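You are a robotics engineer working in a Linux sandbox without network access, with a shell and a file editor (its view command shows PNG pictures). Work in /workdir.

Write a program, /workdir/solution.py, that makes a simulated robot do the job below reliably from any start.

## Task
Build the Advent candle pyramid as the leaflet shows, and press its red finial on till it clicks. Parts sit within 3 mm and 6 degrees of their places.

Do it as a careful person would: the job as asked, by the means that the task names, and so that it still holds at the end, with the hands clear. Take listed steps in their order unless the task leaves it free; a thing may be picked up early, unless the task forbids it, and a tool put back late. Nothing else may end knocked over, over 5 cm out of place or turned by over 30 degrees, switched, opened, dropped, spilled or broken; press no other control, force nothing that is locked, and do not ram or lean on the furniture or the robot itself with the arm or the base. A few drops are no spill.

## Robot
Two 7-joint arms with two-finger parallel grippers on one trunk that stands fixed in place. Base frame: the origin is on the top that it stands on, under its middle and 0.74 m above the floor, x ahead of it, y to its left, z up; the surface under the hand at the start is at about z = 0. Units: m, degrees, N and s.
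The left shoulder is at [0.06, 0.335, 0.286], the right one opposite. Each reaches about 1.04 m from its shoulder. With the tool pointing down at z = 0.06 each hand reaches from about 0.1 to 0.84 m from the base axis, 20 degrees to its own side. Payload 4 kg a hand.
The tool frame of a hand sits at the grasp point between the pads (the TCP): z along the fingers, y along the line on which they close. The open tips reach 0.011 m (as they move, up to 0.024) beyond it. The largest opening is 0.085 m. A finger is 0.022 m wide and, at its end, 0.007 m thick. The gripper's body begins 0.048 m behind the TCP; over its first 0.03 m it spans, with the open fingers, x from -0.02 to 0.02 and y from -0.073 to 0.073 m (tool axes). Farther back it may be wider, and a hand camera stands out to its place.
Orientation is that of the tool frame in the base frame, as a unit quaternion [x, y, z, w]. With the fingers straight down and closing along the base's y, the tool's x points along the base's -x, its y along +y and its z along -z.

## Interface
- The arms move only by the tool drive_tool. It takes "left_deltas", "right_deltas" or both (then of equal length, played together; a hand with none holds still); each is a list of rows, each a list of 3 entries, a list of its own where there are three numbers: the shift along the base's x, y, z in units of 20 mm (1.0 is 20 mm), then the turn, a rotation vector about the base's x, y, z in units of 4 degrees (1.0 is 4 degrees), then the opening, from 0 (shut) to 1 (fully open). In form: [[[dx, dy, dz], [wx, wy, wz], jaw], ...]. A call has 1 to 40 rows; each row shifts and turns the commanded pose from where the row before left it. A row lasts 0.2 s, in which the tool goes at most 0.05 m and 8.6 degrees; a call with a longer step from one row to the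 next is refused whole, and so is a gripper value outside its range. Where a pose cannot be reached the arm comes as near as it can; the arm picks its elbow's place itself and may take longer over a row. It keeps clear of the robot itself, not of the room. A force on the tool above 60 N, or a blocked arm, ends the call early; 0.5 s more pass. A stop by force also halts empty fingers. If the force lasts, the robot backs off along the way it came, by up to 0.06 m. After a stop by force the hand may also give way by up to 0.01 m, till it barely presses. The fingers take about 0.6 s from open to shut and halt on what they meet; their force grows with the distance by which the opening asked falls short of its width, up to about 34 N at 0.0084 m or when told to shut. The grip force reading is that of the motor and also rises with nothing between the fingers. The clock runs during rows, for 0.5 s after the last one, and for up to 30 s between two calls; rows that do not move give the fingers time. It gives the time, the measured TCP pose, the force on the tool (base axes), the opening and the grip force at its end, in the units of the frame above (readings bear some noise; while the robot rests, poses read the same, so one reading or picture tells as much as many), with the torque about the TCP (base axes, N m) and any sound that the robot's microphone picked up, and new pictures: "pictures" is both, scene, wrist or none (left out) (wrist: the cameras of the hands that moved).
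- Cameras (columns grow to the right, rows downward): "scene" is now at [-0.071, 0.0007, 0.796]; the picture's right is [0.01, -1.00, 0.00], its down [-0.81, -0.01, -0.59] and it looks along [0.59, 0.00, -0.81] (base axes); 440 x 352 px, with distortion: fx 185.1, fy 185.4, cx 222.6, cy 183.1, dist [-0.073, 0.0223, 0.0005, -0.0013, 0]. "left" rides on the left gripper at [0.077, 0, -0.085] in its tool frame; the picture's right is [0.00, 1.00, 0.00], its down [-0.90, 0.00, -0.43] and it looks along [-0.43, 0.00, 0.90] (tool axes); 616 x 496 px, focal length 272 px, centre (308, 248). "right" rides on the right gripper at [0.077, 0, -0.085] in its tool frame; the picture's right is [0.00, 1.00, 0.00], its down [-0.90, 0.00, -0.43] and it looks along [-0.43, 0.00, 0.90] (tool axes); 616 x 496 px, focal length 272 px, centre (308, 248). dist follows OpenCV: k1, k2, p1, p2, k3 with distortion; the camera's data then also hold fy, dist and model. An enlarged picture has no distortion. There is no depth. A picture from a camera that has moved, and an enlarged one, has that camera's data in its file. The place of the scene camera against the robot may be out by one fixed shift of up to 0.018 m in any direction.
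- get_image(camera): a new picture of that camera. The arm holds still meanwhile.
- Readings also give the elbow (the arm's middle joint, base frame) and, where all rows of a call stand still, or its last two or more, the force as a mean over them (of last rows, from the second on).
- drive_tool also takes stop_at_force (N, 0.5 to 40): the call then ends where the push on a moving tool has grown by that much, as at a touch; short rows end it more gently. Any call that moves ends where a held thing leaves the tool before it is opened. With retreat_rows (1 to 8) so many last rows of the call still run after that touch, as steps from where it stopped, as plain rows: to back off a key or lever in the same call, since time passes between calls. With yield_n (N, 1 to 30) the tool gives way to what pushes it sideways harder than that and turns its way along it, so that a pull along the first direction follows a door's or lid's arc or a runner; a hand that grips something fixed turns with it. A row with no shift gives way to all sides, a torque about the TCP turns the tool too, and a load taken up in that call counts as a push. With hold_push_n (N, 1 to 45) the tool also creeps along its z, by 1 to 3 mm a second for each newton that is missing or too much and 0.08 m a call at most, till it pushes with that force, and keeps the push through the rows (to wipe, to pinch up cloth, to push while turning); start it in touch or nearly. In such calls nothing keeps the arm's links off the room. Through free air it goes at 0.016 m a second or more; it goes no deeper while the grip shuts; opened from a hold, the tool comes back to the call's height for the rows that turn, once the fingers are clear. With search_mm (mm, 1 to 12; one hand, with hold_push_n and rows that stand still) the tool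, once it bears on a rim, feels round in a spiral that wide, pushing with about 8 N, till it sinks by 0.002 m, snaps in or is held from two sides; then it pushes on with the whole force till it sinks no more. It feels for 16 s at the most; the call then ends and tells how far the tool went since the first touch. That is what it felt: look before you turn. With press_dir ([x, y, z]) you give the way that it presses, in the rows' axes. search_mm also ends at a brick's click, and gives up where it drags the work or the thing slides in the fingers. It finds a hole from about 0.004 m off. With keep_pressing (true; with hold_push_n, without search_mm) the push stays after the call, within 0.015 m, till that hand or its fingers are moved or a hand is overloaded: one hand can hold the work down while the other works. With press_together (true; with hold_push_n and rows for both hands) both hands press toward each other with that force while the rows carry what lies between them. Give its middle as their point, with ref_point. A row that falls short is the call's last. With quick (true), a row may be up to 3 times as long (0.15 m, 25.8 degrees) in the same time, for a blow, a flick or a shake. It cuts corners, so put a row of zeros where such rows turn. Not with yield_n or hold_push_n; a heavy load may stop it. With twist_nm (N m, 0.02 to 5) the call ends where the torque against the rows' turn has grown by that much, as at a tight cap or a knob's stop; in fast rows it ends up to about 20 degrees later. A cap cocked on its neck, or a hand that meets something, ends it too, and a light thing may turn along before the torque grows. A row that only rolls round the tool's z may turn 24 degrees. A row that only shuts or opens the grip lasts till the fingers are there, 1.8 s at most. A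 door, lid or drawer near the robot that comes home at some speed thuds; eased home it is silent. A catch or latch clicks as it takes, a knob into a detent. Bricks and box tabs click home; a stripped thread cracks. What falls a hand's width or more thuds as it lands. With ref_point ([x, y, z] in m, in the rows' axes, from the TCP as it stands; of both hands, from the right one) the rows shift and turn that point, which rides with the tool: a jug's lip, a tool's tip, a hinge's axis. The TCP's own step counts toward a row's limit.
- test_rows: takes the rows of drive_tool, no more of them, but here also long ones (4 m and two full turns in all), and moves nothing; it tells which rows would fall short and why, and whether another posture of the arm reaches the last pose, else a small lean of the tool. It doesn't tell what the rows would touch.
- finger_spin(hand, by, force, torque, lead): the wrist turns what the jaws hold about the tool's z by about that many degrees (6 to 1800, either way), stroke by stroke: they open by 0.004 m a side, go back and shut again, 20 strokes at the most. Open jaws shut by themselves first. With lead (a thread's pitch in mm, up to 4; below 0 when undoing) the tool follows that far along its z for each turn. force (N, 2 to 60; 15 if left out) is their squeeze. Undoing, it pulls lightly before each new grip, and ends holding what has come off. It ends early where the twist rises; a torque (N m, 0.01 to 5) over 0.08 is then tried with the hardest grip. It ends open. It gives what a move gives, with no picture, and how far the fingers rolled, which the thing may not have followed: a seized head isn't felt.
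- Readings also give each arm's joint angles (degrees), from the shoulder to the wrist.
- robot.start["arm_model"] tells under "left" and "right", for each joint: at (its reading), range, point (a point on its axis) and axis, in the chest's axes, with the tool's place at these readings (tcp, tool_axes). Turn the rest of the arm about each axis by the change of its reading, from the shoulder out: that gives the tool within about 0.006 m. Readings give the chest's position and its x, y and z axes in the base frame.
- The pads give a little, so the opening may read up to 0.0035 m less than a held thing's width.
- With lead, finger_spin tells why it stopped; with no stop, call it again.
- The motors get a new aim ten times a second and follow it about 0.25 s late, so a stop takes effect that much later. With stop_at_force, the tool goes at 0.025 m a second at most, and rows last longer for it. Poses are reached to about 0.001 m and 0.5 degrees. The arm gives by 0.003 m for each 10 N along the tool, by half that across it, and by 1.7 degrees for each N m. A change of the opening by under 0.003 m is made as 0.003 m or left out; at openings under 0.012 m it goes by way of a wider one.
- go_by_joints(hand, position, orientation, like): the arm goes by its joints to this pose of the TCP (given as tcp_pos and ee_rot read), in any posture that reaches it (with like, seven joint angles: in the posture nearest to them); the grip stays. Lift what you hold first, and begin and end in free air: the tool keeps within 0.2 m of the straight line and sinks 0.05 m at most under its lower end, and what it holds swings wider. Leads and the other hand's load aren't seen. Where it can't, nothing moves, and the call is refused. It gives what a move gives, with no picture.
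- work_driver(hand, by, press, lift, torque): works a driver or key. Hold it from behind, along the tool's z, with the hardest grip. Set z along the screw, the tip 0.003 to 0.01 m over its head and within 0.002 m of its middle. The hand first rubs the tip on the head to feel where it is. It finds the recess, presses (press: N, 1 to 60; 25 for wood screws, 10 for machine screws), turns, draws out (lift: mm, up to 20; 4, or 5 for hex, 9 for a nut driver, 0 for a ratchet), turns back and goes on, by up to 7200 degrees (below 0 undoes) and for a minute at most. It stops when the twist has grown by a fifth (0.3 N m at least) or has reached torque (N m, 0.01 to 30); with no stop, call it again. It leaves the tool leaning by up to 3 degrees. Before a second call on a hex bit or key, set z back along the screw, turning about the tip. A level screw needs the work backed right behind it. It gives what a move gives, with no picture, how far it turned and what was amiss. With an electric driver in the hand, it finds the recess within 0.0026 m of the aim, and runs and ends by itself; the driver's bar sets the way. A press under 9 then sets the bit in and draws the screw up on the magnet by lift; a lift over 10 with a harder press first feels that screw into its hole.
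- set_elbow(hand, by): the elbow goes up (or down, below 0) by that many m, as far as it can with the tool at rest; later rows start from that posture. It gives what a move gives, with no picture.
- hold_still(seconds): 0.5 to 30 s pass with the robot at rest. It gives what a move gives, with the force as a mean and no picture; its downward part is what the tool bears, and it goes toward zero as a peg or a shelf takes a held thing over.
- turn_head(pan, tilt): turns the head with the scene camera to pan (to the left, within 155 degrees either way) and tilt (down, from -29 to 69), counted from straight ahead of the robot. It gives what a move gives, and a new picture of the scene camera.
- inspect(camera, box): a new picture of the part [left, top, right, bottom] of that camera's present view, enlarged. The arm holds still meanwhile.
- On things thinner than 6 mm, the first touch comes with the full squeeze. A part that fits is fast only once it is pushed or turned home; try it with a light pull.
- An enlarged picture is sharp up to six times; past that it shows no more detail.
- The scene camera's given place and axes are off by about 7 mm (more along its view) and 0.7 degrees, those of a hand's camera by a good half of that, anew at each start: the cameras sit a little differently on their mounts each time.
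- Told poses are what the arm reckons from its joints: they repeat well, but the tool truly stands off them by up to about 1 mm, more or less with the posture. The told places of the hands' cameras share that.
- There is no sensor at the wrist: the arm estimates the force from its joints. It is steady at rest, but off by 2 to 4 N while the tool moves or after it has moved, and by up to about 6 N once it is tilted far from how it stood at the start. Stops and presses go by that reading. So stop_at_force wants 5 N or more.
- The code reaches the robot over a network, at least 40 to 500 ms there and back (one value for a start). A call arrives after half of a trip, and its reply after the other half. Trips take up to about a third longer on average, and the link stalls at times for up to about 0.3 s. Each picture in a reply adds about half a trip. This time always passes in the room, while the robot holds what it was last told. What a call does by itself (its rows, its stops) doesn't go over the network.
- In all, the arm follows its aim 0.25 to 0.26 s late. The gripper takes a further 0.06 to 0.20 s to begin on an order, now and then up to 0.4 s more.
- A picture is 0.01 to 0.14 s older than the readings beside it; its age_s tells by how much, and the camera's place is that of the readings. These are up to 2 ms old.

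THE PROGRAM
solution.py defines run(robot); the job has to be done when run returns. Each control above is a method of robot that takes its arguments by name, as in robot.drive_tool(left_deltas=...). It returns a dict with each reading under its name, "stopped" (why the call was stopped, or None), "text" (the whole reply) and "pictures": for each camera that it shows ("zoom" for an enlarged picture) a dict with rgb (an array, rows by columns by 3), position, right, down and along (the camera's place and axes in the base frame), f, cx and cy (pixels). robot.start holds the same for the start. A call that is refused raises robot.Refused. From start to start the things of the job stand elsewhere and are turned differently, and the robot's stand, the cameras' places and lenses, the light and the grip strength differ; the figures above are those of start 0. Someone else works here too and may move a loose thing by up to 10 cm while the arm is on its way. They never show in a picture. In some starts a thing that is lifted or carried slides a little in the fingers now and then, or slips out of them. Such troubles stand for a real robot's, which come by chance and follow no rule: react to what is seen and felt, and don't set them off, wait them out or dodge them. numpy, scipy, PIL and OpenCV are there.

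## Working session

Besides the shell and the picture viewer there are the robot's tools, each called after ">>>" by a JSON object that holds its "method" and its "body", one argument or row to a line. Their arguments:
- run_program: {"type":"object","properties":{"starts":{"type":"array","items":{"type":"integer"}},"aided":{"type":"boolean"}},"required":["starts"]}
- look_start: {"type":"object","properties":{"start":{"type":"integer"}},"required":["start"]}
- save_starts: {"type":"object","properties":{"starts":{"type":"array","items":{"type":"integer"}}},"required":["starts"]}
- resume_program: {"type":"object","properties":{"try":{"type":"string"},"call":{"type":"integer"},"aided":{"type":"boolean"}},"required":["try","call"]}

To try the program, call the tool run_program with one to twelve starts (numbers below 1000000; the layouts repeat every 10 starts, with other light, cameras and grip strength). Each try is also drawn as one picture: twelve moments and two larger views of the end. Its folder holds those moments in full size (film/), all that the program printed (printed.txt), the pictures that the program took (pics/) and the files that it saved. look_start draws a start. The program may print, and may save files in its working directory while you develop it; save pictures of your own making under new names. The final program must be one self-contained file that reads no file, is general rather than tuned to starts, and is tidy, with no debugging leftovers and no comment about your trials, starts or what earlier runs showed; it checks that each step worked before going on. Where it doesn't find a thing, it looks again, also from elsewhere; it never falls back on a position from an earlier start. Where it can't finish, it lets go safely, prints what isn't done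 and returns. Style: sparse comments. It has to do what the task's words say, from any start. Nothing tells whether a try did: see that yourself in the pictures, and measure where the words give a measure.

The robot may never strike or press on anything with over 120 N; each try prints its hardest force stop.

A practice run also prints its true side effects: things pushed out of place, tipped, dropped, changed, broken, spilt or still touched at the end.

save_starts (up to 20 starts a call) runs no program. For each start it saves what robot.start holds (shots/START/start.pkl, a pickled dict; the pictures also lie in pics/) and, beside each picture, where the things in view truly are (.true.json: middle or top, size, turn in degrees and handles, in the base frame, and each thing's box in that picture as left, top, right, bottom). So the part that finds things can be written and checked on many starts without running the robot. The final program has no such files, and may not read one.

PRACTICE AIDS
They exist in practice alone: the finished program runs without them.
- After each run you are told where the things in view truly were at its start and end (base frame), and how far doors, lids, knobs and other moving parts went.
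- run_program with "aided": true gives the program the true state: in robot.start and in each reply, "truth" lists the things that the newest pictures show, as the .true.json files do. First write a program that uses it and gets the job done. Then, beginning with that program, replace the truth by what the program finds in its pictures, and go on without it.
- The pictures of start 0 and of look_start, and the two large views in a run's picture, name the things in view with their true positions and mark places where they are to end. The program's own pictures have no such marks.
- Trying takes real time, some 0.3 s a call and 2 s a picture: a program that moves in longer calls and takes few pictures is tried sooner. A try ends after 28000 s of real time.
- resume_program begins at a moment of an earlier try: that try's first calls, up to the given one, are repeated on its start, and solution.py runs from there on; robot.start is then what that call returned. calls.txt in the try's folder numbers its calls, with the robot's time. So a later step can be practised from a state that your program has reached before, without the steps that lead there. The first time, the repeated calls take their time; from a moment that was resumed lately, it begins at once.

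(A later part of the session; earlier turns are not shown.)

```bash
cd /workdir && ls && ls dev && wc -l dev/core.py dev/shapes.py dev/hand.py dev/job.py && cat dev/core.py
```

```text
build.sh
clean.sh
dev
pics
runs
shots
solution.py
start0
v
ba.py
bias.py
calls.py
core.py
drop.py
hand.py
hand_v1.py
hooks.py
j.py
job.py
job_v1.py
job_v2a.py
job_v2b.py
job_v3a.py
job_v3b.py
lib0.py
mosaic.py
plan.py
plan_drops4.py
plan_singles.py
rect.py
shapes.py
show.py
showf.py
slides.py
stats.py
story.py
t_ex.py
t_grip3.py
t_paint.py
t_roll.py
t_seek.py
t_slide.py
t_slide2.py
t_survey.py
t_sym.py
t_tray.py
tile.py
tools.py
v1_full.py
  345 dev/core.py
  243 dev/shapes.py
  199 dev/hand.py
  754 dev/job.py
 1541 total
from dataclasses import dataclass, replace
from functools import cached_property, partial
from itertools import chain, product

import cv2
import numpy as np
from scipy.ndimage import maximum_filter1d
from scipy.optimize import least_squares
from scipy.spatial.distance import cdist
from scipy.spatial.transform import Rotation

# All lengths are in millimetres, all angles in degrees.
DOWN = np.diag([-1.0, 1.0, -1.0])


class Trouble(Exception):
    """A step did not work, and is worth another look."""


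class Slip(Trouble):
    """A part has fallen, and may have upset others."""


class Impasse(Exception):
    """The job cannot be finished."""


# ---------------------------------------------------------------- geometry

def turn(x=0.0, y=0.0, z=0.0):
    return Rotation.from_rotvec([x, y, z], degrees=True).as_matrix()


def rotvec(R):
    return Rotation.from_matrix(R).as_rotvec(degrees=True)


def frame(p=(0, 0, 0), R=None):
    T = np.eye(4)
    T[:3, 3] = p
    if R is not None:
        T[:3, :3] = R
    return T


def upright(x, y, z, yaw=0.0):
    return frame((x, y, z), turn(z=yaw))


def screw(x):
    return frame(x[:3], turn(*x[3:6]))


def about(point, R):
    return frame(point, R) @ frame(np.negative(point))


def apply(T, X):
    return np.asarray(X, float) @ T[:3, :3].T + T[:3, 3]


def inv(T):
    return frame(-T[:3, :3].T @ T[:3, 3], T[:3, :3].T)


def yaw_of(T):
    return np.degrees(np.arctan2(T[1, 0] - T[0, 1], T[0, 0] + T[1, 1]))


def tilt_of(T):
    return np.degrees(np.arccos(np.clip(T[2, 2], -1, 1)))


def wrap(a, period=360.0):
    return (a + period / 2) % period - period / 2


def polar(r, a):
    return r * np.array([np.cos(np.radians(a)), np.sin(np.radians(a))])


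def bearing(v):
    return np.degrees(np.arctan2(v[1], v[0]))


def dist(a, b):
    return float(np.linalg.norm(np.subtract(a, b)))


def between(a, b, step):
    return np.linspace(a, b, int(dist(a, b) / step) + 2)


def circle(r, count, z, start=0.0):
    return [(*polar(r, start + 360 * k / count), z) for k in range(count)]


# ---------------------------------------------------------------- pictures

LENS = frame((77, 0, -85), turn(y=-25.5) @ turn(z=90))


class View:
    def __init__(self, picture, tcp, mount):
        u, _, v = np.linalg.svd(np.stack([picture[k] for k in ("right", "down", "along")], 1))
        self.told = frame(tcp, u @ v @ LENS[:3, :3].T) @ LENS
        self.T = self.told @ mount
        self.f = picture["f"]
        self.centre = np.array([picture["cx"], picture["cy"]]) - 0.5
        self.rgb = np.asarray(picture["rgb"], np.float32)
        self.size = np.array(self.rgb.shape[1::-1])
        self.lab = cv2.GaussianBlur(cv2.cvtColor(self.rgb / 255, cv2.COLOR_RGB2Lab), (0, 0), 0.8)
        self.fields = {}

    @property
    def eye(self):
        return self.T[:3, 3]

    def project(self, X):
        d = (X - self.eye) @ self.T[:3, :3]
        return self.centre + self.f * d[..., :2] / np.maximum(d[..., 2:], 1.0)

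    def scale(self, X):
        """Pixels per millimetre at X."""
        return self.f / np.maximum((X - self.eye) @ self.T[:3, 2], 1.0)

    def on_level(self, uv, z):
        ray = np.append((np.asarray(uv) - self.centre) / self.f, 1) @ self.T[:3, :3].T
        return self.eye + ray * (z - self.eye[2]) / ray[2]

    def shows(self, uv, margin=2):
        return np.all((uv >= margin) & (uv < self.size - 1 - margin), -1)

    @staticmethod
    def sample(image, uv):
        flat = uv.reshape(-1, uv.shape[-2], 2).astype(np.float32)
        out = np.concatenate([cv2.remap(image, flat[i:i + 30000], None, cv2.INTER_LINEAR,
                                        borderMode=cv2.BORDER_REPLICATE)
                              for i in range(0, len(flat), 30000)])
        return out.reshape(uv.shape[:-1] + image.shape[2:])

    def field(self, blur):
        """Edge direction as a doubled angle, of a length that saturates with the contrast."""
        blur = max(0.5, round(blur * 2) / 2)
        if blur not in self.fields:
            lab = cv2.GaussianBlur(self.lab, (0, 0), blur * 0.6)
            gx = cv2.Sobel(lab, cv2.CV_32F, 1, 0, scale=0.125)
            gy = cv2.Sobel(lab, cv2.CV_32F, 0, 1, scale=0.125)
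            J = np.dstack([(gx * gx - gy * gy).sum(2), 2 * (gx * gy).sum(2), (gx * gx + gy * gy).sum(2)])
            J = cv2.GaussianBlur(J, (0, 0), blur * 0.6)
            field = J[..., :2] / (J[..., 2:] + (2.5 / (1 + 0.4 * blur)) ** 2)
            field[[0, -1]] = field[:, [0, -1]] = 0
            self.fields[blur] = np.ascontiguousarray(field)
        return self.fields[blur]


class Shape:
    """A turned solid, given by its (radius, height) profile, with further rings and lines on it."""

    def __init__(self, profile=(), rings=(), lines=(), gap=1.0):
        self.profile = np.array(profile, float).reshape(-1, 2)
        self.rings, self.lines, self.gap = rings, lines, gap
        if len(self.profile):
            self.low = self.profile[:, 1].min() - 1
            cells = np.round((self.profile - [0, self.low]) * 10).astype(np.int32)
            self.solid = np.zeros(cells.max(0)[::-1] + 10, np.uint8)
            cv2.fillPoly(self.solid, [cells], 1)
        self.cloud = np.array([p for a, b in zip(self.profile, self.profile[1:]) for r, z in between(a, b, 6)
                               for p in circle(r, int(r) + 1, z)]
                              + [p for a, b in lines for p in between(a, b, 6)])

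    def hides(self, X, eye):
        if not len(self.profile):
            return np.zeros(len(X), bool)
        ray = eye - X
        ray /= np.linalg.norm(ray, axis=1, keepdims=True)
        P = X[:, None] + ray[:, None] * np.geomspace(0.7, 120, 60)[:, None]
        r = np.minimum(np.hypot(P[..., 0], P[..., 1]) * 10 + 2, self.solid.shape[1] - 1)
        z = np.clip((P[..., 2] - self.low) * 10 + 1, 0, self.solid.shape[0] - 1)
        return self.solid[z.astype(int), r.astype(int)].any(1)

    def edges(self, eye, coarse=1.0):
        """Points and directions of the edges that an eye at this place sees."""
        gap = self.gap * coarse
        points, tangents = [], []

        def ring(x, y, z, r):
            a = np.linspace(0, 2 * np.pi, int(np.clip(2 * np.pi * r / gap, 10, 90)), endpoint=False)
            out = np.stack([np.cos(a), np.sin(a), 0 * a], 1)
            return [x, y, z] + r * out, np.stack([-np.sin(a), np.cos(a), 0 * a], 1), out

        def line(a, b):
            length = dist(a, b)
            n = int(length / gap)
            if n:
                points.append(a + np.outer((np.arange(n) + 0.5) / n, b - a))
                tangents.append(np.tile((b - a) / length, (n, 1)))

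        run = np.diff(self.profile, axis=0)
        normals = run[:, ::-1] * [1, -1] / np.linalg.norm(run, axis=1, keepdims=True)
        reach, toward = np.hypot(*eye[:2]) + 1e-6, np.arctan2(eye[1], eye[0])
        for i, (nr, nz) in enumerate(normals):
            (r, z), (r2, z2) = self.profile[i:i + 2]
            if i and r > 0.5:
                X, D, out = ring(0, 0, z, r)
                faces = [((n[0] * out + [0, 0, n[1]]) * (eye - X)).sum(1) > 0 for n in normals[i - 1:i + 1]]
                keep = faces[0] != faces[1]
                if normals[i - 1] @ normals[i] < 0.3:
                    keep |= faces[0]
                points.append(X[keep])
                tangents.append(D[keep])
            if nr > 0.1:
                c = (nr * r - nz * (eye[2] - z)) / (nr * reach)
                if abs(c) < 1:
                    for a in toward + np.arccos(c) * np.array([1, -1]):
                        line(np.array([r * np.cos(a), r * np.sin(a), z]),
                             np.array([r2 * np.cos(a), r2 * np.sin(a), z2]))
        for spec in self.rings:
            X, D, _ = ring(*spec)
            points.append(X)
            tangents.append(D)
        for a, b in self.lines:
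            line(np.array(a, float), np.array(b, float))
        X, D = np.concatenate(points), np.concatenate(tangents)
        seen = ~self.hides(X, eye)
        return X[seen], D[seen]


class Group:
    """Several shapes, each at its pose."""

    def __init__(self, members):
        self.members = members

    def edges(self, eye, coarse=1.0):
        points, tangents = [], []
        for i, (shape, T) in enumerate(self.members):
            X, D = shape.edges(apply(inv(T), eye), coarse)
            X, D = apply(T, X), D @ T[:3, :3].T
            for other, U in self.members[:i] + self.members[i + 1:]:
                seen = ~other.hides(apply(inv(U), X), apply(inv(U), eye))
                X, D = X[seen], D[seen]
            points.append(X)
            tangents.append(D)
        return np.concatenate(points), np.concatenate(tangents)


def outline(view, shape, T, coarse=1.0, hidden=None):
    """The shape's edges in the picture: points in the room, their pixels and the normals there."""
    X, D = shape.edges(apply(inv(T), view.eye), coarse)
    X, D = apply(T, X), D @ T[:3, :3].T
    if hidden is not None:
        seen = ~hidden(X, view)
        X, D = X[seen], D[seen]
    uv = view.project(X)
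    along = view.project(X + 0.1 * D) - uv
    along /= np.linalg.norm(along, axis=1, keepdims=True) + 1e-9
    return X, uv, along[:, ::-1] * [1, -1]


def match(view, shape, T, shifts, blur, hidden=None):
    """How well the picture's edges run along the shape's, for each shift of it."""
    X, _, n = outline(view, shape, T, max(1.0, blur), hidden)
    if len(X) < 8:
        return np.zeros(len(shifts))
    field = view.field(blur * view.scale(T[:3, 3]))
    doubled = np.stack([n[:, 0] ** 2 - n[:, 1] ** 2, 2 * n[:, 0] * n[:, 1]], 1)
    return (view.sample(field, view.project(X + shifts[:, None])) * doubled).sum(2).mean(1)


def grid(radius, step):
    s = np.arange(-(radius // step), radius // step + 1) * step
    g = np.stack(np.meshgrid(s, s, [0.0]), -1).reshape(-1, 3)
    return g[np.linalg.norm(g, axis=1) <= radius + 1e-6]


def cube(count, step):
    return step * np.array(sorted(product(range(-count, count + 1), repeat=3), key=np.linalg.norm), float)


def spun(T, yaws):
    return [T @ upright(0, 0, 0, yaw) for yaw in yaws]


def search(views, shape, poses, shifts, blur, hidden=None):
    best = poses[0], -1.0
    for T in poses:
        score = np.mean([match(v, shape, T, shifts, blur, hidden) for v in views], 0)
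        if score.max() > best[1]:
            best = frame(shifts[score.argmax()]) @ T, float(score.max())
    return best


def find_edges(view, X, uv, n, reach):
    """For each point, how far along its normal the picture has an edge (pixels), and how surely."""
    scale = view.scale(X)
    span = np.maximum(reach * scale, 2.0)
    s = np.linspace(-1, 1, 25) * span[:, None]
    side = n[:, ::-1] * [1, -1] * np.maximum(0.3 * scale, 1.0)[:, None]
    P = uv[:, None] + s[..., None] * n[:, None]
    half = np.maximum(span / 12, 1.0)[:, None, None] * n[:, None]
    step = sum(view.sample(view.lab, P + half + k * side[:, None])
               - view.sample(view.lab, P - half + k * side[:, None]) for k in (-1, 0, 1)) / 3
    g = np.linalg.norm(step, axis=2)
    peak = np.zeros_like(g)
    peak[:, 1:-1] = g[:, 1:-1] * ((g[:, 1:-1] >= g[:, :-2]) & (g[:, 1:-1] >= g[:, 2:]))
    k = np.clip((np.sqrt(peak) * np.exp(-np.linspace(-1, 1, 25) ** 2)).argmax(1), 1, 23)
    i = np.arange(len(k))
    a, b, c = g[i, k - 1], g[i, k], g[i, k + 1]
    offset = s[i, k] + np.clip((a - c) / (2 * (a - 2 * b + c) - 1e-6), -0.5, 0.5) * span / 12
    sure = peak[i, k] ** 2 / (peak[i, k] ** 2 + 9.0)
    return offset, sure * view.shows(uv)


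def fit(views, shape, T, slack, reaches=(2.0, 1.2, 0.8, 0.6), hidden=None):
    """Fits the shape's pose to the edges. Slack says how far each of its six coordinates may stray.
    Returns the pose and the share of the outline that lies on edges."""
    slack, prior, share = np.asarray(slack, float), T, 0.0
    for reach in reaches:
        rows, errors, weights, widths = [], [], [], []
        for view in views:
            X, uv, n = outline(view, shape, T, hidden=hidden)
            seen = view.shows(uv)
            X, uv, n = X[seen], uv[seen], n[seen]
            if len(X) < 8:
                continue
            offset, sure = find_edges(view, X, uv, n, reach)
            scale = view.scale(X)
            moves = [np.tile(e, (len(X), 1)) for e in np.eye(3)]
            moves += [np.radians(np.cross(e, X - T[:3, 3])) for e in np.eye(3)]
            rows.append(np.stack([((view.project(X + 0.01 * m) - uv) * n).sum(1) * 100 / scale for m in moves], 1))
            errors.append(offset / scale)
            weights.append(sure)
            widths.append(np.maximum(reach / 4, 0.4 / scale))
        if not rows:
            return T, 0.0
        J, e, sure, width = map(np.concatenate, (rows, errors, weights, widths))
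        strayed = np.append(T[:3, 3] - prior[:3, 3], rotvec(T[:3, :3] @ prior[:3, :3].T))
        stiff, x = 1 / np.maximum(slack, 1e-4) ** 2, np.zeros(6)
        for _ in range(6):
            w = sure / (1 + ((e - J @ x) / width) ** 2) ** 2 / 0.3 ** 2
            x = np.linalg.solve(J.T @ (J * w[:, None]) + np.diag(stiff), J.T @ (w * e) - stiff * strayed)
        T = frame(T[:3, 3] + x[:3], turn(*x[3:]) @ T[:3, :3])
        share = float(np.mean(sure * (np.abs(e - J @ x) < 1.7 * width)))
    return T, share
```

```bash
cd /workdir && cat dev/shapes.py dev/hand.py
```

```text
# ---------------------------------------------------------------- the kit

def spokes(corners, count):
    return [(turn(z=360 * k / count) @ a, turn(z=360 * k / count) @ b)
            for k in range(count) for a, b in zip(corners, corners[1:])]


def axis(*heights):
    return [(0, 0, z) for z in heights]


def rectangle(x, y):
    return Shape(lines=spokes([(-x, y, 0), (x, y, 0), (x, -y, 0)], 2), gap=3)


def hole(r):
    return Shape(rings=[(0, 0, 0, r)], gap=0.5)


# Ranges of hue and of saturation.
RED, BROWN, BRASS = ((10, 55), (0.65, 3)), ((20, 70), (0.25, 0.9)), ((50, 105), (0.52, 3))
PALE, DARK = ((58, 110), (0.2, 0.95)), ((-180, 180), (0, 0.38))


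@dataclass(eq=False)
class Kind:
    """A kind of part. Its origin is where it bears on its seat."""
    name: str
    count: int
    shape: Shape
    paint: tuple
    spots: list            # points at which it shows that paint
    tip: float             # where the fingertips go
    width: float           # the opening when it is held there
    gates: tuple           # heights above its seat at which it begins to engage
    stock: float = 16.0    # its height while it waits on its tray
    period: float = 0.0    # its symmetry, if it is not round
    aside: tuple = (0, 0)  # where the hand must have the seat to see it past the part
    lies: tuple = ()       # the tilts at which it can come to rest on a flat top
    holds: tuple = ()      # heights at which it can be taken from the side, leaving its top free

    @cached_property
    def radius(self):
        return np.hypot(*self.shape.cloud[:, :2].T).max()

    @cached_property
    def height(self):
        return self.shape.cloud[:, 2].max()

    @property
    def wide(self):
        return self.radius > 40

    def girth(self, z):
        """The width that a finger meets from the side at this height."""
        X = self.shape.cloud[np.abs(self.shape.cloud[:, 2] - z) <= 11]
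        return 2 * np.hypot(*X[:, :2].T).max()


HOLDER = Kind("holder", 4, Shape(
    [(0, -11), (2.9, -11), (3.9, -9), (3.9, 0), (6, 0), (14.6, 2), (14.6, 3.4), (9, 2.5), (9, 17), (9.9, 18.6),
     (8.3, 18.6), (7.6, 17), (7.6, 4), (0, 4)], gap=0.7),
    BRASS, circle(12, 6, 3) + circle(9, 4, 18), tip=5, width=20.5, gates=(11,),
    lies=(48, 106.5, 180), holds=(-13,))
TURNTABLE = Kind("turntable", 1, Shape(
    [(0, -11), (3.1, -11), (3.1, 0), (12, 0), (12, 2), (46.8, 2), (46.8, 11), (9, 11), (9, 31), (3.3, 31),
     (3.3, 18), (0, 18)], rings=[(*p, 3.5) for p in circle(32, 3, 11)]),
    PALE, circle(41, 8, 11), tip=14, width=18, gates=(11,), period=120, aside=(65, 0), lies=(16.5, 155),
    holds=(-13,))
SINGER = Kind("singer", 3, Shape(
    [(0, -6.5), (2, -6.5), (3, -4.5), (3, 0), (10.4, 0), (10.4, 2), (9.4, 22.5), (7.5, 25.7), (9, 25.7), (9, 27.5),
     (4, 29.5), (6.8, 32), (6.8, 39.8), (8.6, 39.8), (8.6, 41), (5.4, 41), (5.8, 47), (5, 48), (0, 48)], gap=0.7),
    DARK, axis(2, 6, 10, 45), tip=23.5, width=18, gates=(6.5,), period=360, lies=(92.7,), holds=(8,))
CANDLE = Kind("candle", 4, Shape(
    [(0, 0), (5.8, 0), (7, 3), (7, 62), (3, 68), (0.5, 68), (0.5, 75), (0, 75)], gap=0.8),
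    RED, axis(16, 26, 36, 46, 56), tip=35, width=14, gates=(15,), stock=4, lies=(90,), holds=(18, 8))
HALF_PILLAR = [(0, -11), (3, -11), (4, -9), (4, 0), (7.9, 0), (7.9, 12), (5.2, 16.3), (7.2, 21.8), (5.6, 26.5)]
PILLAR = Kind("pillar", 4, Shape(HALF_PILLAR + [(7.5, 60)] + [(r, 120 - z) for r, z in HALF_PILLAR[::-1]]),
    PALE, axis(6, 30, 55, 80, 100, 115), tip=94, width=15.6, gates=(11,), lies=(90,), holds=(60, 10))
SHAFT = Kind("shaft", 1, Shape(
    [(0, -12), (2, -12), (3, -10), (3, 0), (6.4, 0), (6.4, 4), (4.5, 10), (4.5, 50), (6.8, 55), (6.8, 77.5),
     (4, 84), (3.5, 84), (3.5, 111.7), (2, 111.7), (2, 145.5), (0.8, 148.5), (0, 148.5)]),
    PALE, axis(3, 20, 40, 60, 72), tip=86, width=7.1, gates=(12,), lies=(90,), holds=(66, 35))
CROSS = Kind("cross", 1, Shape(
    rings=[(0, 0, 10, 4.6)] + [(*p, 4.8) for p in circle(68, 4, 10)],
    lines=spokes([(19, -8.1, 10), (73.4, -10.7, 10), (78.6, -4.8, 10), (78.6, 4.8, 10), (73.4, 10.7, 10),
                  (19, 8.1, 10)], 4), gap=1.5),
    BROWN, circle(30, 4, 10) + circle(52, 4, 10), tip=1, width=44, gates=(59.5, 22.7, 11), stock=26, period=90,
    aside=(70, 0))
FAN = Kind("fan", 1, Shape(
    [(0, 0), (12.7, 0), (12.7, 9.7), (8.8, 12.7), (8.8, 26), (7.3, 27.5), (0, 27.5)],
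    lines=spokes([(14, -2.9, 8.4), (77.5, -13.2, 3.5), (83, 0, 9.8), (77.5, 13.2, 16.1), (14, 2.9, 11.2)], 10),
    gap=1.5),
    PALE, circle(60, 10, 10), tip=15, width=17.9, gates=(37,), period=36, aside=(70, 85))
FINIAL = Kind("finial", 1, Shape(
    [(0, 0), (6, 0), (8.3, 3.5), (8.3, 12.7), (2.9, 18.7), (0.8, 28.7), (0, 28.7)], gap=0.6),
    RED, axis(4, 7, 11, 15), tip=2, width=16.8, gates=(9.3,), lies=(90,), holds=(-4,))
KINDS = [FAN, CROSS, TURNTABLE, PILLAR, SHAFT, CANDLE, SINGER, HOLDER, FINIAL]

BASE_TOP, TRAY_TOP, TRAY_SIZES = 20.0, 16.0, ((154, 134.5), (149.5, 109.5))
BASE_HOLES = [(0, 0, 0, 3.5)] + [(*p, 4.3) for p in circle(68, 4, 0) + circle(80, 4, 0, 45)]
BASE, BASE_RIM = Shape(rings=BASE_HOLES, gap=0.8), Shape(rings=[(0, 0, 0, 99.5)], gap=2)

# What is seen of the seats that are not plain holes, each with its origin at the seat.
CUP = Shape(HOLDER.shape.profile[4:] - [0, 4], gap=0.6)
HUB = Shape([(0, -20), (9, -20), (9, 0), (3.3, 0), (3.3, -13), (0, -13)], gap=0.6)
POSTS = Group([(PILLAR.shape, frame(p)) for p in circle(68, 4, -120)] + [(SHAFT.shape, frame((0, 0, -89)))])
SPINDLE = Shape([(0, -12), (3.5, -12), (3.5, 0), (2, 0), (2, 33.8), (0.8, 36.8), (0, 36.8)], gap=0.5)
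CAP = Shape([(0, -14), (8.8, -14), (8.8, -1.5), (7.3, 0), (2, 0), (2, 6.3), (0.8, 9.3), (0, 9.3)], gap=0.5)


@dataclass(eq=False)
class Part:
    kind: Kind
    T: np.ndarray
    home: np.ndarray = None
    state: str = "stocked"  # or lost, fallen, seated

    def at(self, z):
        return apply(self.T, (0, 0, z))

    @property
    def middle(self):
        return self.at(self.kind.height / 2)

    @property
    def core(self):
        return between(self.at(0.2 * self.kind.height), self.at(0.8 * self.kind.height), 4)

    @property
    def cloud(self):
        return apply(self.T, self.kind.shape.cloud)


@dataclass(eq=False)
class Seat:
    """A place in the pyramid, given relative to the part in another seat or else to the base."""
    kind: Kind
    on: "Seat"
    offset: np.ndarray
    mark: Shape
    part: Part = None
    done: bool = False


def leaflet():
    """The seats, in the order of the leaflet's steps."""
    def at(r, a, z=0.0):
        return upright(*polar(r, a), z, a)

    holders = [Seat(HOLDER, None, at(80, a), hole(4.3)) for a in (45, 135, -45, -135)]
    turntable = Seat(TURNTABLE, None, at(0, 0), hole(3.5))
    singers = [Seat(SINGER, turntable, at(32, a, 11), hole(3.5)) for a in (0, 120, 240)]
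    candles = [Seat(CANDLE, holder, at(0, 0, 4), CUP) for holder in holders[::-1]]
    pillars = [Seat(PILLAR, None, at(68, a), hole(4.3)) for a in (90, 0, 180, -90)]
    shaft = Seat(SHAFT, turntable, at(0, 0, 31), HUB)
    cross = Seat(CROSS, None, at(0, 0, 120), POSTS)
    fan = Seat(FAN, None, at(0, 90, 142.7), SPINDLE)
    finial = Seat(FINIAL, fan, at(0, 0, 27.5), CAP)
    return [*holders, turntable, *singers, *candles, *pillars, shaft, cross, fan, finial]


def painted(views, kind, T, shifts):
    """For each shift, whether a part there would have its colour."""
    X = apply(T, kind.spots) + shifts[:, None]
    pixels = [v.project(X) for v in views]
    light, a, b = np.median(np.concatenate([v.sample(v.lab, uv) for v, uv in zip(views, pixels)], 1), 1).T
    (h0, h1), (s0, s1) = kind.paint
    hue, saturation = np.degrees(np.arctan2(b, a)), np.hypot(a, b) / (light + 16)
    shown = np.all([v.shows(uv).mean(1) > 0.5 for v, uv in zip(views, pixels)], 0)
    return shown & (h0 <= hue) & (hue <= h1) & (s0 <= saturation) & (saturation <= s1)


def standing(kind, z):
    return spun(upright(0, 0, z), np.arange(0, kind.period, 4) if kind in (CROSS, FAN) else [0])


def resting(kind, levels, tilts):
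    """Poses at these tilts, turned every way, with their lowest point on these levels."""
    poses = []
    for tilt in tilts:
        step = 360 if tilt % 180 == 0 else 30 if kind.wide else 5 if kind.height > 60 else 12
        spins = np.arange(0, kind.period, 6) if kind in (CROSS, FAN) else [0]
        for T in spun(frame(R=turn(y=tilt)) @ frame((0, 0, -kind.height / 2)), spins):
            low = apply(T, kind.shape.cloud)[:, 2].min() - 10 * (kind is CROSS)
            poses += [upright(0, 0, z - low, yaw) @ T for z in levels for yaw in range(0, 360, step)]
    return poses


def sweep(views, kind, poses, centre, half, step):
    """Scores these poses of a kind of part all over an area. Returns the best, the likeliest first."""
    s = np.arange(-12, 12) * float(step)
    tile = np.stack(np.meshgrid(s, s, [0.0]), -1).reshape(-1, 3)
    found = []
    counts = np.round(np.divide(half, 24 * step))
    for x, y in product(*(c + 24 * step * np.arange(-n, n + 1) for c, n in zip(centre, counts))):
        for T in poses:
            T = frame((x, y, 0)) @ T
            shifts = tile[painted(views, kind, T, tile)]
            if len(shifts):
                T, score = search(views, kind.shape, [T], shifts, step)
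                found.append((score, Part(kind, T, T)))
    return sorted(found, key=lambda f: -f[0])


def distinct(parts, count, shares):
    """The first few parts that differ in where they have these shares of their height."""
    chosen = {}
    for part in parts:
        spots = np.array([part.at(share * part.kind.height) for share in shares])
        if all(np.linalg.norm(spots - others, axis=1).max() > 14 for others in chosen.values()):
            chosen[part] = spots
        if len(chosen) == count:
            break
    return list(chosen)


def refine(views, part, blurs):
    """Moves a part, free in all directions, to where it fits the pictures best. Returns how well it fits."""
    kind, T = part.kind, part.T
    for blur in blurs:
        turns = [a for a in cube(1, np.degrees(blur / max(kind.height / 2, kind.radius))) if kind.wide or not a[2]]
        for _ in range(8):
            poses = [T @ about((0, 0, kind.height / 2), turn(*a)) for a in turns]
            T, score = search(views, kind.shape, poses, cube(2, blur / 1.5), blur)
            if np.allclose(T, poses[0]):
                break
    part.T, share = fit(views, kind.shape, T, (2, 2, 2, 3, 3, 3))
    return score * share


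def facing(view, T):
    """A singer's pose with its x toward the red mouth, or None if the face is turned away."""
    angles = bearing(apply(inv(T), view.eye)) + np.arange(-70, 71)
    X = np.array([[(*polar(6.8, a), z) for a in angles] for z in np.arange(31, 35, 0.3)])
    _, a, b = view.sample(view.lab, view.project(apply(T, X))).T
    red = np.maximum(a - 0.5 * np.abs(b) - 4, 0).sum(1)
    if red.max() < 12:
        return None
    red *= np.abs(angles - angles[red.argmax()]) < 12
    return T @ upright(0, 0, 0, np.average(angles, weights=red))


# ---------------------------------------------------------------- hands

def reach(gap):
    """How far the fingertips stand out beyond the TCP."""
    return np.interp(gap, (16, 35, 60, 85), (24.3, 23, 19, 11))


def hand_boxes(gap):
    """The hand as boxes (low corner, high corner) in the tool frame."""
    g, t = gap / 2, reach(gap)
    fingers = np.array([[(-11, g, t - 40), (11, g + 14, t)], [(-20, g, t - 75), (20, g + 38, t - 39)]])
    body = [[(-20, -73, -95), (20, 73, -48)], [(-58, -40, -300), (40, 40, -78)],
            [(40, -21, -135), (100, 21, -82)], [(40, -35, -300), (85, 35, -125)]]
    return np.concatenate([fingers, np.sort(fingers * [1, -1, 1], 1), body])


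def clearance(boxes, T, cloud):
    X = apply(inv(T), cloud)
    X = X[np.all((X > boxes.min((0, 1)) - 30) & (X < boxes.max((0, 1)) + 30), 1), None]
    return np.linalg.norm(np.maximum(np.maximum(boxes[:, 0] - X, X - boxes[:, 1]), 0), axis=2).min(initial=30)


def corners(boxes, T):
    return apply(T, [corner for box in boxes for corner in product(*box.T)])


def lowest(boxes, T):
    return corners(boxes, T)[:, 2].min()


def tool(p, yaw, lean=(0, 0)):
    return frame(p, turn(*lean) @ turn(z=yaw) @ DOWN)


def raised(T, by):
    return frame((0, 0, by)) @ T


def backed(T, by):
    return T @ frame((0, 0, -by))


def lean_of(T):
    return 180 - tilt_of(T)


class Hand:
    def __init__(self, robot, name):
        self.robot, self.name = robot, name
        self.side = 1 if name == "left" else -1
        self.jaw, self.mount, self.middle = 1.0, np.eye(4), 0.0
        self.part, self.grip, self.clicked, self.calibrated = None, None, False, False
        self.read(robot.start)
        self.aim, self.doubt, self.first = self.T.copy(), 1.0, (self.T, self.joints)
        self.size = np.array(robot.start["pictures"][name]["rgb"].shape[1::-1])
        self.lens = [robot.start["pictures"][name][key] for key in ("f", "cx", "cy")]

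    def read(self, reply):
        get = lambda key: np.array(reply[f"{self.name}_{key}"])
        self.T = frame(1000 * get("tcp_pos"), Rotation.from_quat(get("ee_rot")).as_matrix())
        self.force, self.gap, self.joints = get("contact_force"), 1000 * float(get("finger_gap")), get("joint angles")
        self.clicked |= any(sound in str(reply.get("heard")) for sound in ("snap", "click"))

    @property
    def p(self):
        return self.T[:3, 3].copy()

    def yaw(self, T):
        """The wrist's turn at a pose, counted so that it never passes the wrist's stop."""
        return 140 * self.side + wrap(yaw_of(T[:3, :3] @ DOWN) - 140 * self.side)

    def can_turn_to(self, T):
        return 10 <= self.side * self.yaw(T) <= 300

    def next_yaw(self):
        """A turn of the wrist that gives the camera another side."""
        return self.side * ((self.side * self.yaw(self.aim) + 90) % 290 + 10)

    def way_to(self, goal):
        ends = []
        for T in (self.aim, goal):
            lean = rotvec(T[:3, :3] @ (turn(z=self.yaw(T)) @ DOWN).T)
            ends.append(np.array([*T[:3, 3], self.yaw(T), *lean[:2]]))
        span = ends[1] - ends[0]
        steps = int(max(np.linalg.norm(span[:2]) / 25, np.linalg.norm(span[3:]) / 15)) + 1
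        return [tool(x[:3], x[3], x[4:]) for x in np.linspace(*ends, steps + 1)]

    def rows(self, poses, step=np.inf, spin_step=np.inf):
        rows = []
        for a, b in zip([self.aim, *poses], poses):
            shift, spin = b[:3, 3] - a[:3, 3], rotvec(b[:3, :3] @ a[:3, :3].T)
            n = int(max(np.linalg.norm(shift) / step, np.linalg.norm(spin) / spin_step)) + 1
            if max(np.abs(shift).max(), np.abs(spin).max()) > 1e-3:
                rows += [[(shift / n / 20).tolist(), (spin / n / 4).tolist(), self.jaw]] * n
        return rows

    def can_reach(self, goal):
        way = self.way_to(raised(goal, max(0, 250 - goal[2, 3])))
        reply = self.robot.test_rows(**{self.name + "_deltas": self.rows(way + [goal])[-40:]})
        print('  test lean %.0f yaw %.0f' % (lean_of(goal), self.yaw(goal)), reply["text"][:200])  #D
        return "short" not in reply["text"]

    def unwind(self):
        """Takes the arm back to the posture in which it began, high above the table."""
        T, joints = self.first
        self.go(raised(self.aim, 400 - self.p[2]))
        self.read(self.robot.go_by_joints(hand=self.name, position=[0.45, 0.3 * self.side, 0.4], like=joints.tolist(),
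                                          orientation=Rotation.from_matrix(T[:3, :3]).as_quat().tolist()))
        self.aim, self.doubt = self.T.copy(), 1.0

    def drive(self, rows, touching=False, **options):
        """Plays rows, and keeps track of the pose that the arm would hold if nothing pushed it."""
        stopped = None
        while rows and not stopped:
            batch, rows, aims = rows[:40], rows[40:], [self.aim]
            reply = self.robot.drive_tool(**{self.name + "_deltas": batch}, **options)
            self.read(reply)
            stopped, parts = reply["stopped"], 10 if reply["stopped"] else 1
            for shift, spin, _ in batch:
                shift, spin = np.multiply(shift, 20 / parts), turn(*np.multiply(spin, 4 / parts))
                for _ in range(parts):
                    aims.append(frame(aims[-1][:3, 3] + shift, spin @ aims[-1][:3, :3]))
            self.aim = min(aims, key=lambda T: dist(T[:3, 3], self.p)) if stopped else aims[-1]
            if stopped and "row's line" not in reply["text"]:
                self.aim, self.doubt = self.T.copy(), 1.0
            elif not touching:
                self.doubt += 0.01 + (0.003 * 20 * sum(np.linalg.norm(row[0]) for row in batch)) ** 2
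                gain = self.doubt / (self.doubt + 0.06)
                self.doubt *= 1 - gain
                astray = np.linalg.norm(rotvec(self.T[:3, :3] @ self.aim[:3, :3].T)) > 1.5
                self.aim = frame(self.aim[:3, 3] + gain * (self.p - self.aim[:3, 3]),
                                 (self.T if astray else self.aim)[:3, :3])
        if self.part and (self.gap < 3.5 or "left the tool" in str(stopped)):
            part, self.part = self.part, None
            part.T, part.state = self.T @ self.grip, "lost"
            raise Slip(f"the {part.kind.name} slipped out of the fingers")
        return stopped

    def go(self, *poses, step=40.0, rest=0, **options):
        return self.drive(self.rows(poses, step, 8) + [[[0, 0, 0], [0, 0, 0], self.jaw]] * rest, **options)

    def feel(self, by, step=2.0):
        """A slow move that ends where the tool meets something."""
        return self.go(frame(by) @ self.aim, step=step, touching=True, stop_at_force=10)

    def bring(self, point, spot, **options):
        """Shifts the tool so that a point that rides with it comes to a spot."""
        self.go(frame(spot - self.T[:3, :3] @ point, self.aim[:3, :3]), step=15, **options)

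    def settle(self, point, spot):
        """The same, but exactly. The arm skips very small steps, so each approach is from the side."""
        for _ in range(3):
            self.bring(point, spot + 2.4)
            self.bring(point, spot)
            if dist(apply(self.T, point)[:2], spot[:2]) < 0.45:
                break

    def open_to(self, gap):
        self.jaw = float(np.clip(gap / 85, 0, 1))
        self.go(rest=3, touching=True)

    def take(self, part, z):
        """Notes that the pads have closed on a part at this height, and so have centred it."""
        grip = inv(self.T) @ part.T
        along, point = grip[:3, 2], apply(grip, (0, 0, z))
        swing = turn(*np.degrees(np.cross(along, along * [1, 0, 1])))
        self.grip = frame((0, self.middle - point[1], 0)) @ about(point, swing) @ grip
        self.part, self.clicked = part, False

    def boxes(self):
        boxes = hand_boxes(max(self.gap, 85 * self.jaw))
        if self.part:
            X = apply(self.grip, self.part.kind.shape.cloud)
            boxes = np.concatenate([boxes, [[X.min(0), X.max(0)]]])
        return boxes

    def hidden(self, X, view):
        """Which points the fingers hide from the hand's camera."""
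        to_tool = LENS @ self.mount @ inv(view.T)
        eye = apply(to_tool, view.eye)
        t = (hand_boxes(self.gap + 1)[:5, :, None] - eye) / (apply(to_tool, X) - eye + 1e-9)
        return (t.min(1).max(2) < np.minimum(t.max(1).min(2), 1)).any(0)

    def look(self, at=None, width=None):
        """A picture, enlarged so as to show about this width round a point."""
        if at is not None:
            (f, *centre), d = self.lens, apply(inv(self.T @ LENS @ self.mount), at)
            half = np.clip(width * f / d[2] / self.size[1], 1 / 6, 1) * self.size / 2
            mid = np.clip(centre + f * d[:2] / d[2], half, self.size - half)
            if half[0] < 0.45 * self.size[0]:
                box = [int(round(x)) for x in (*(mid - half), *(mid + half))]
                return View(self.robot.inspect(camera=self.name, box=box)["pictures"]["zoom"], self.p, self.mount)
        return View(self.robot.get_image(camera=self.name)["pictures"][self.name], self.p, self.mount)

    def look_at(self, part, margin=10):
        top = np.abs((part.T[:3, :3].T @ self.T[:3, 2])[2])
        return self.look(part.middle, 2 * part.kind.radius + (1 - 0.5 * top) * part.kind.height + 2 * margin)
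```

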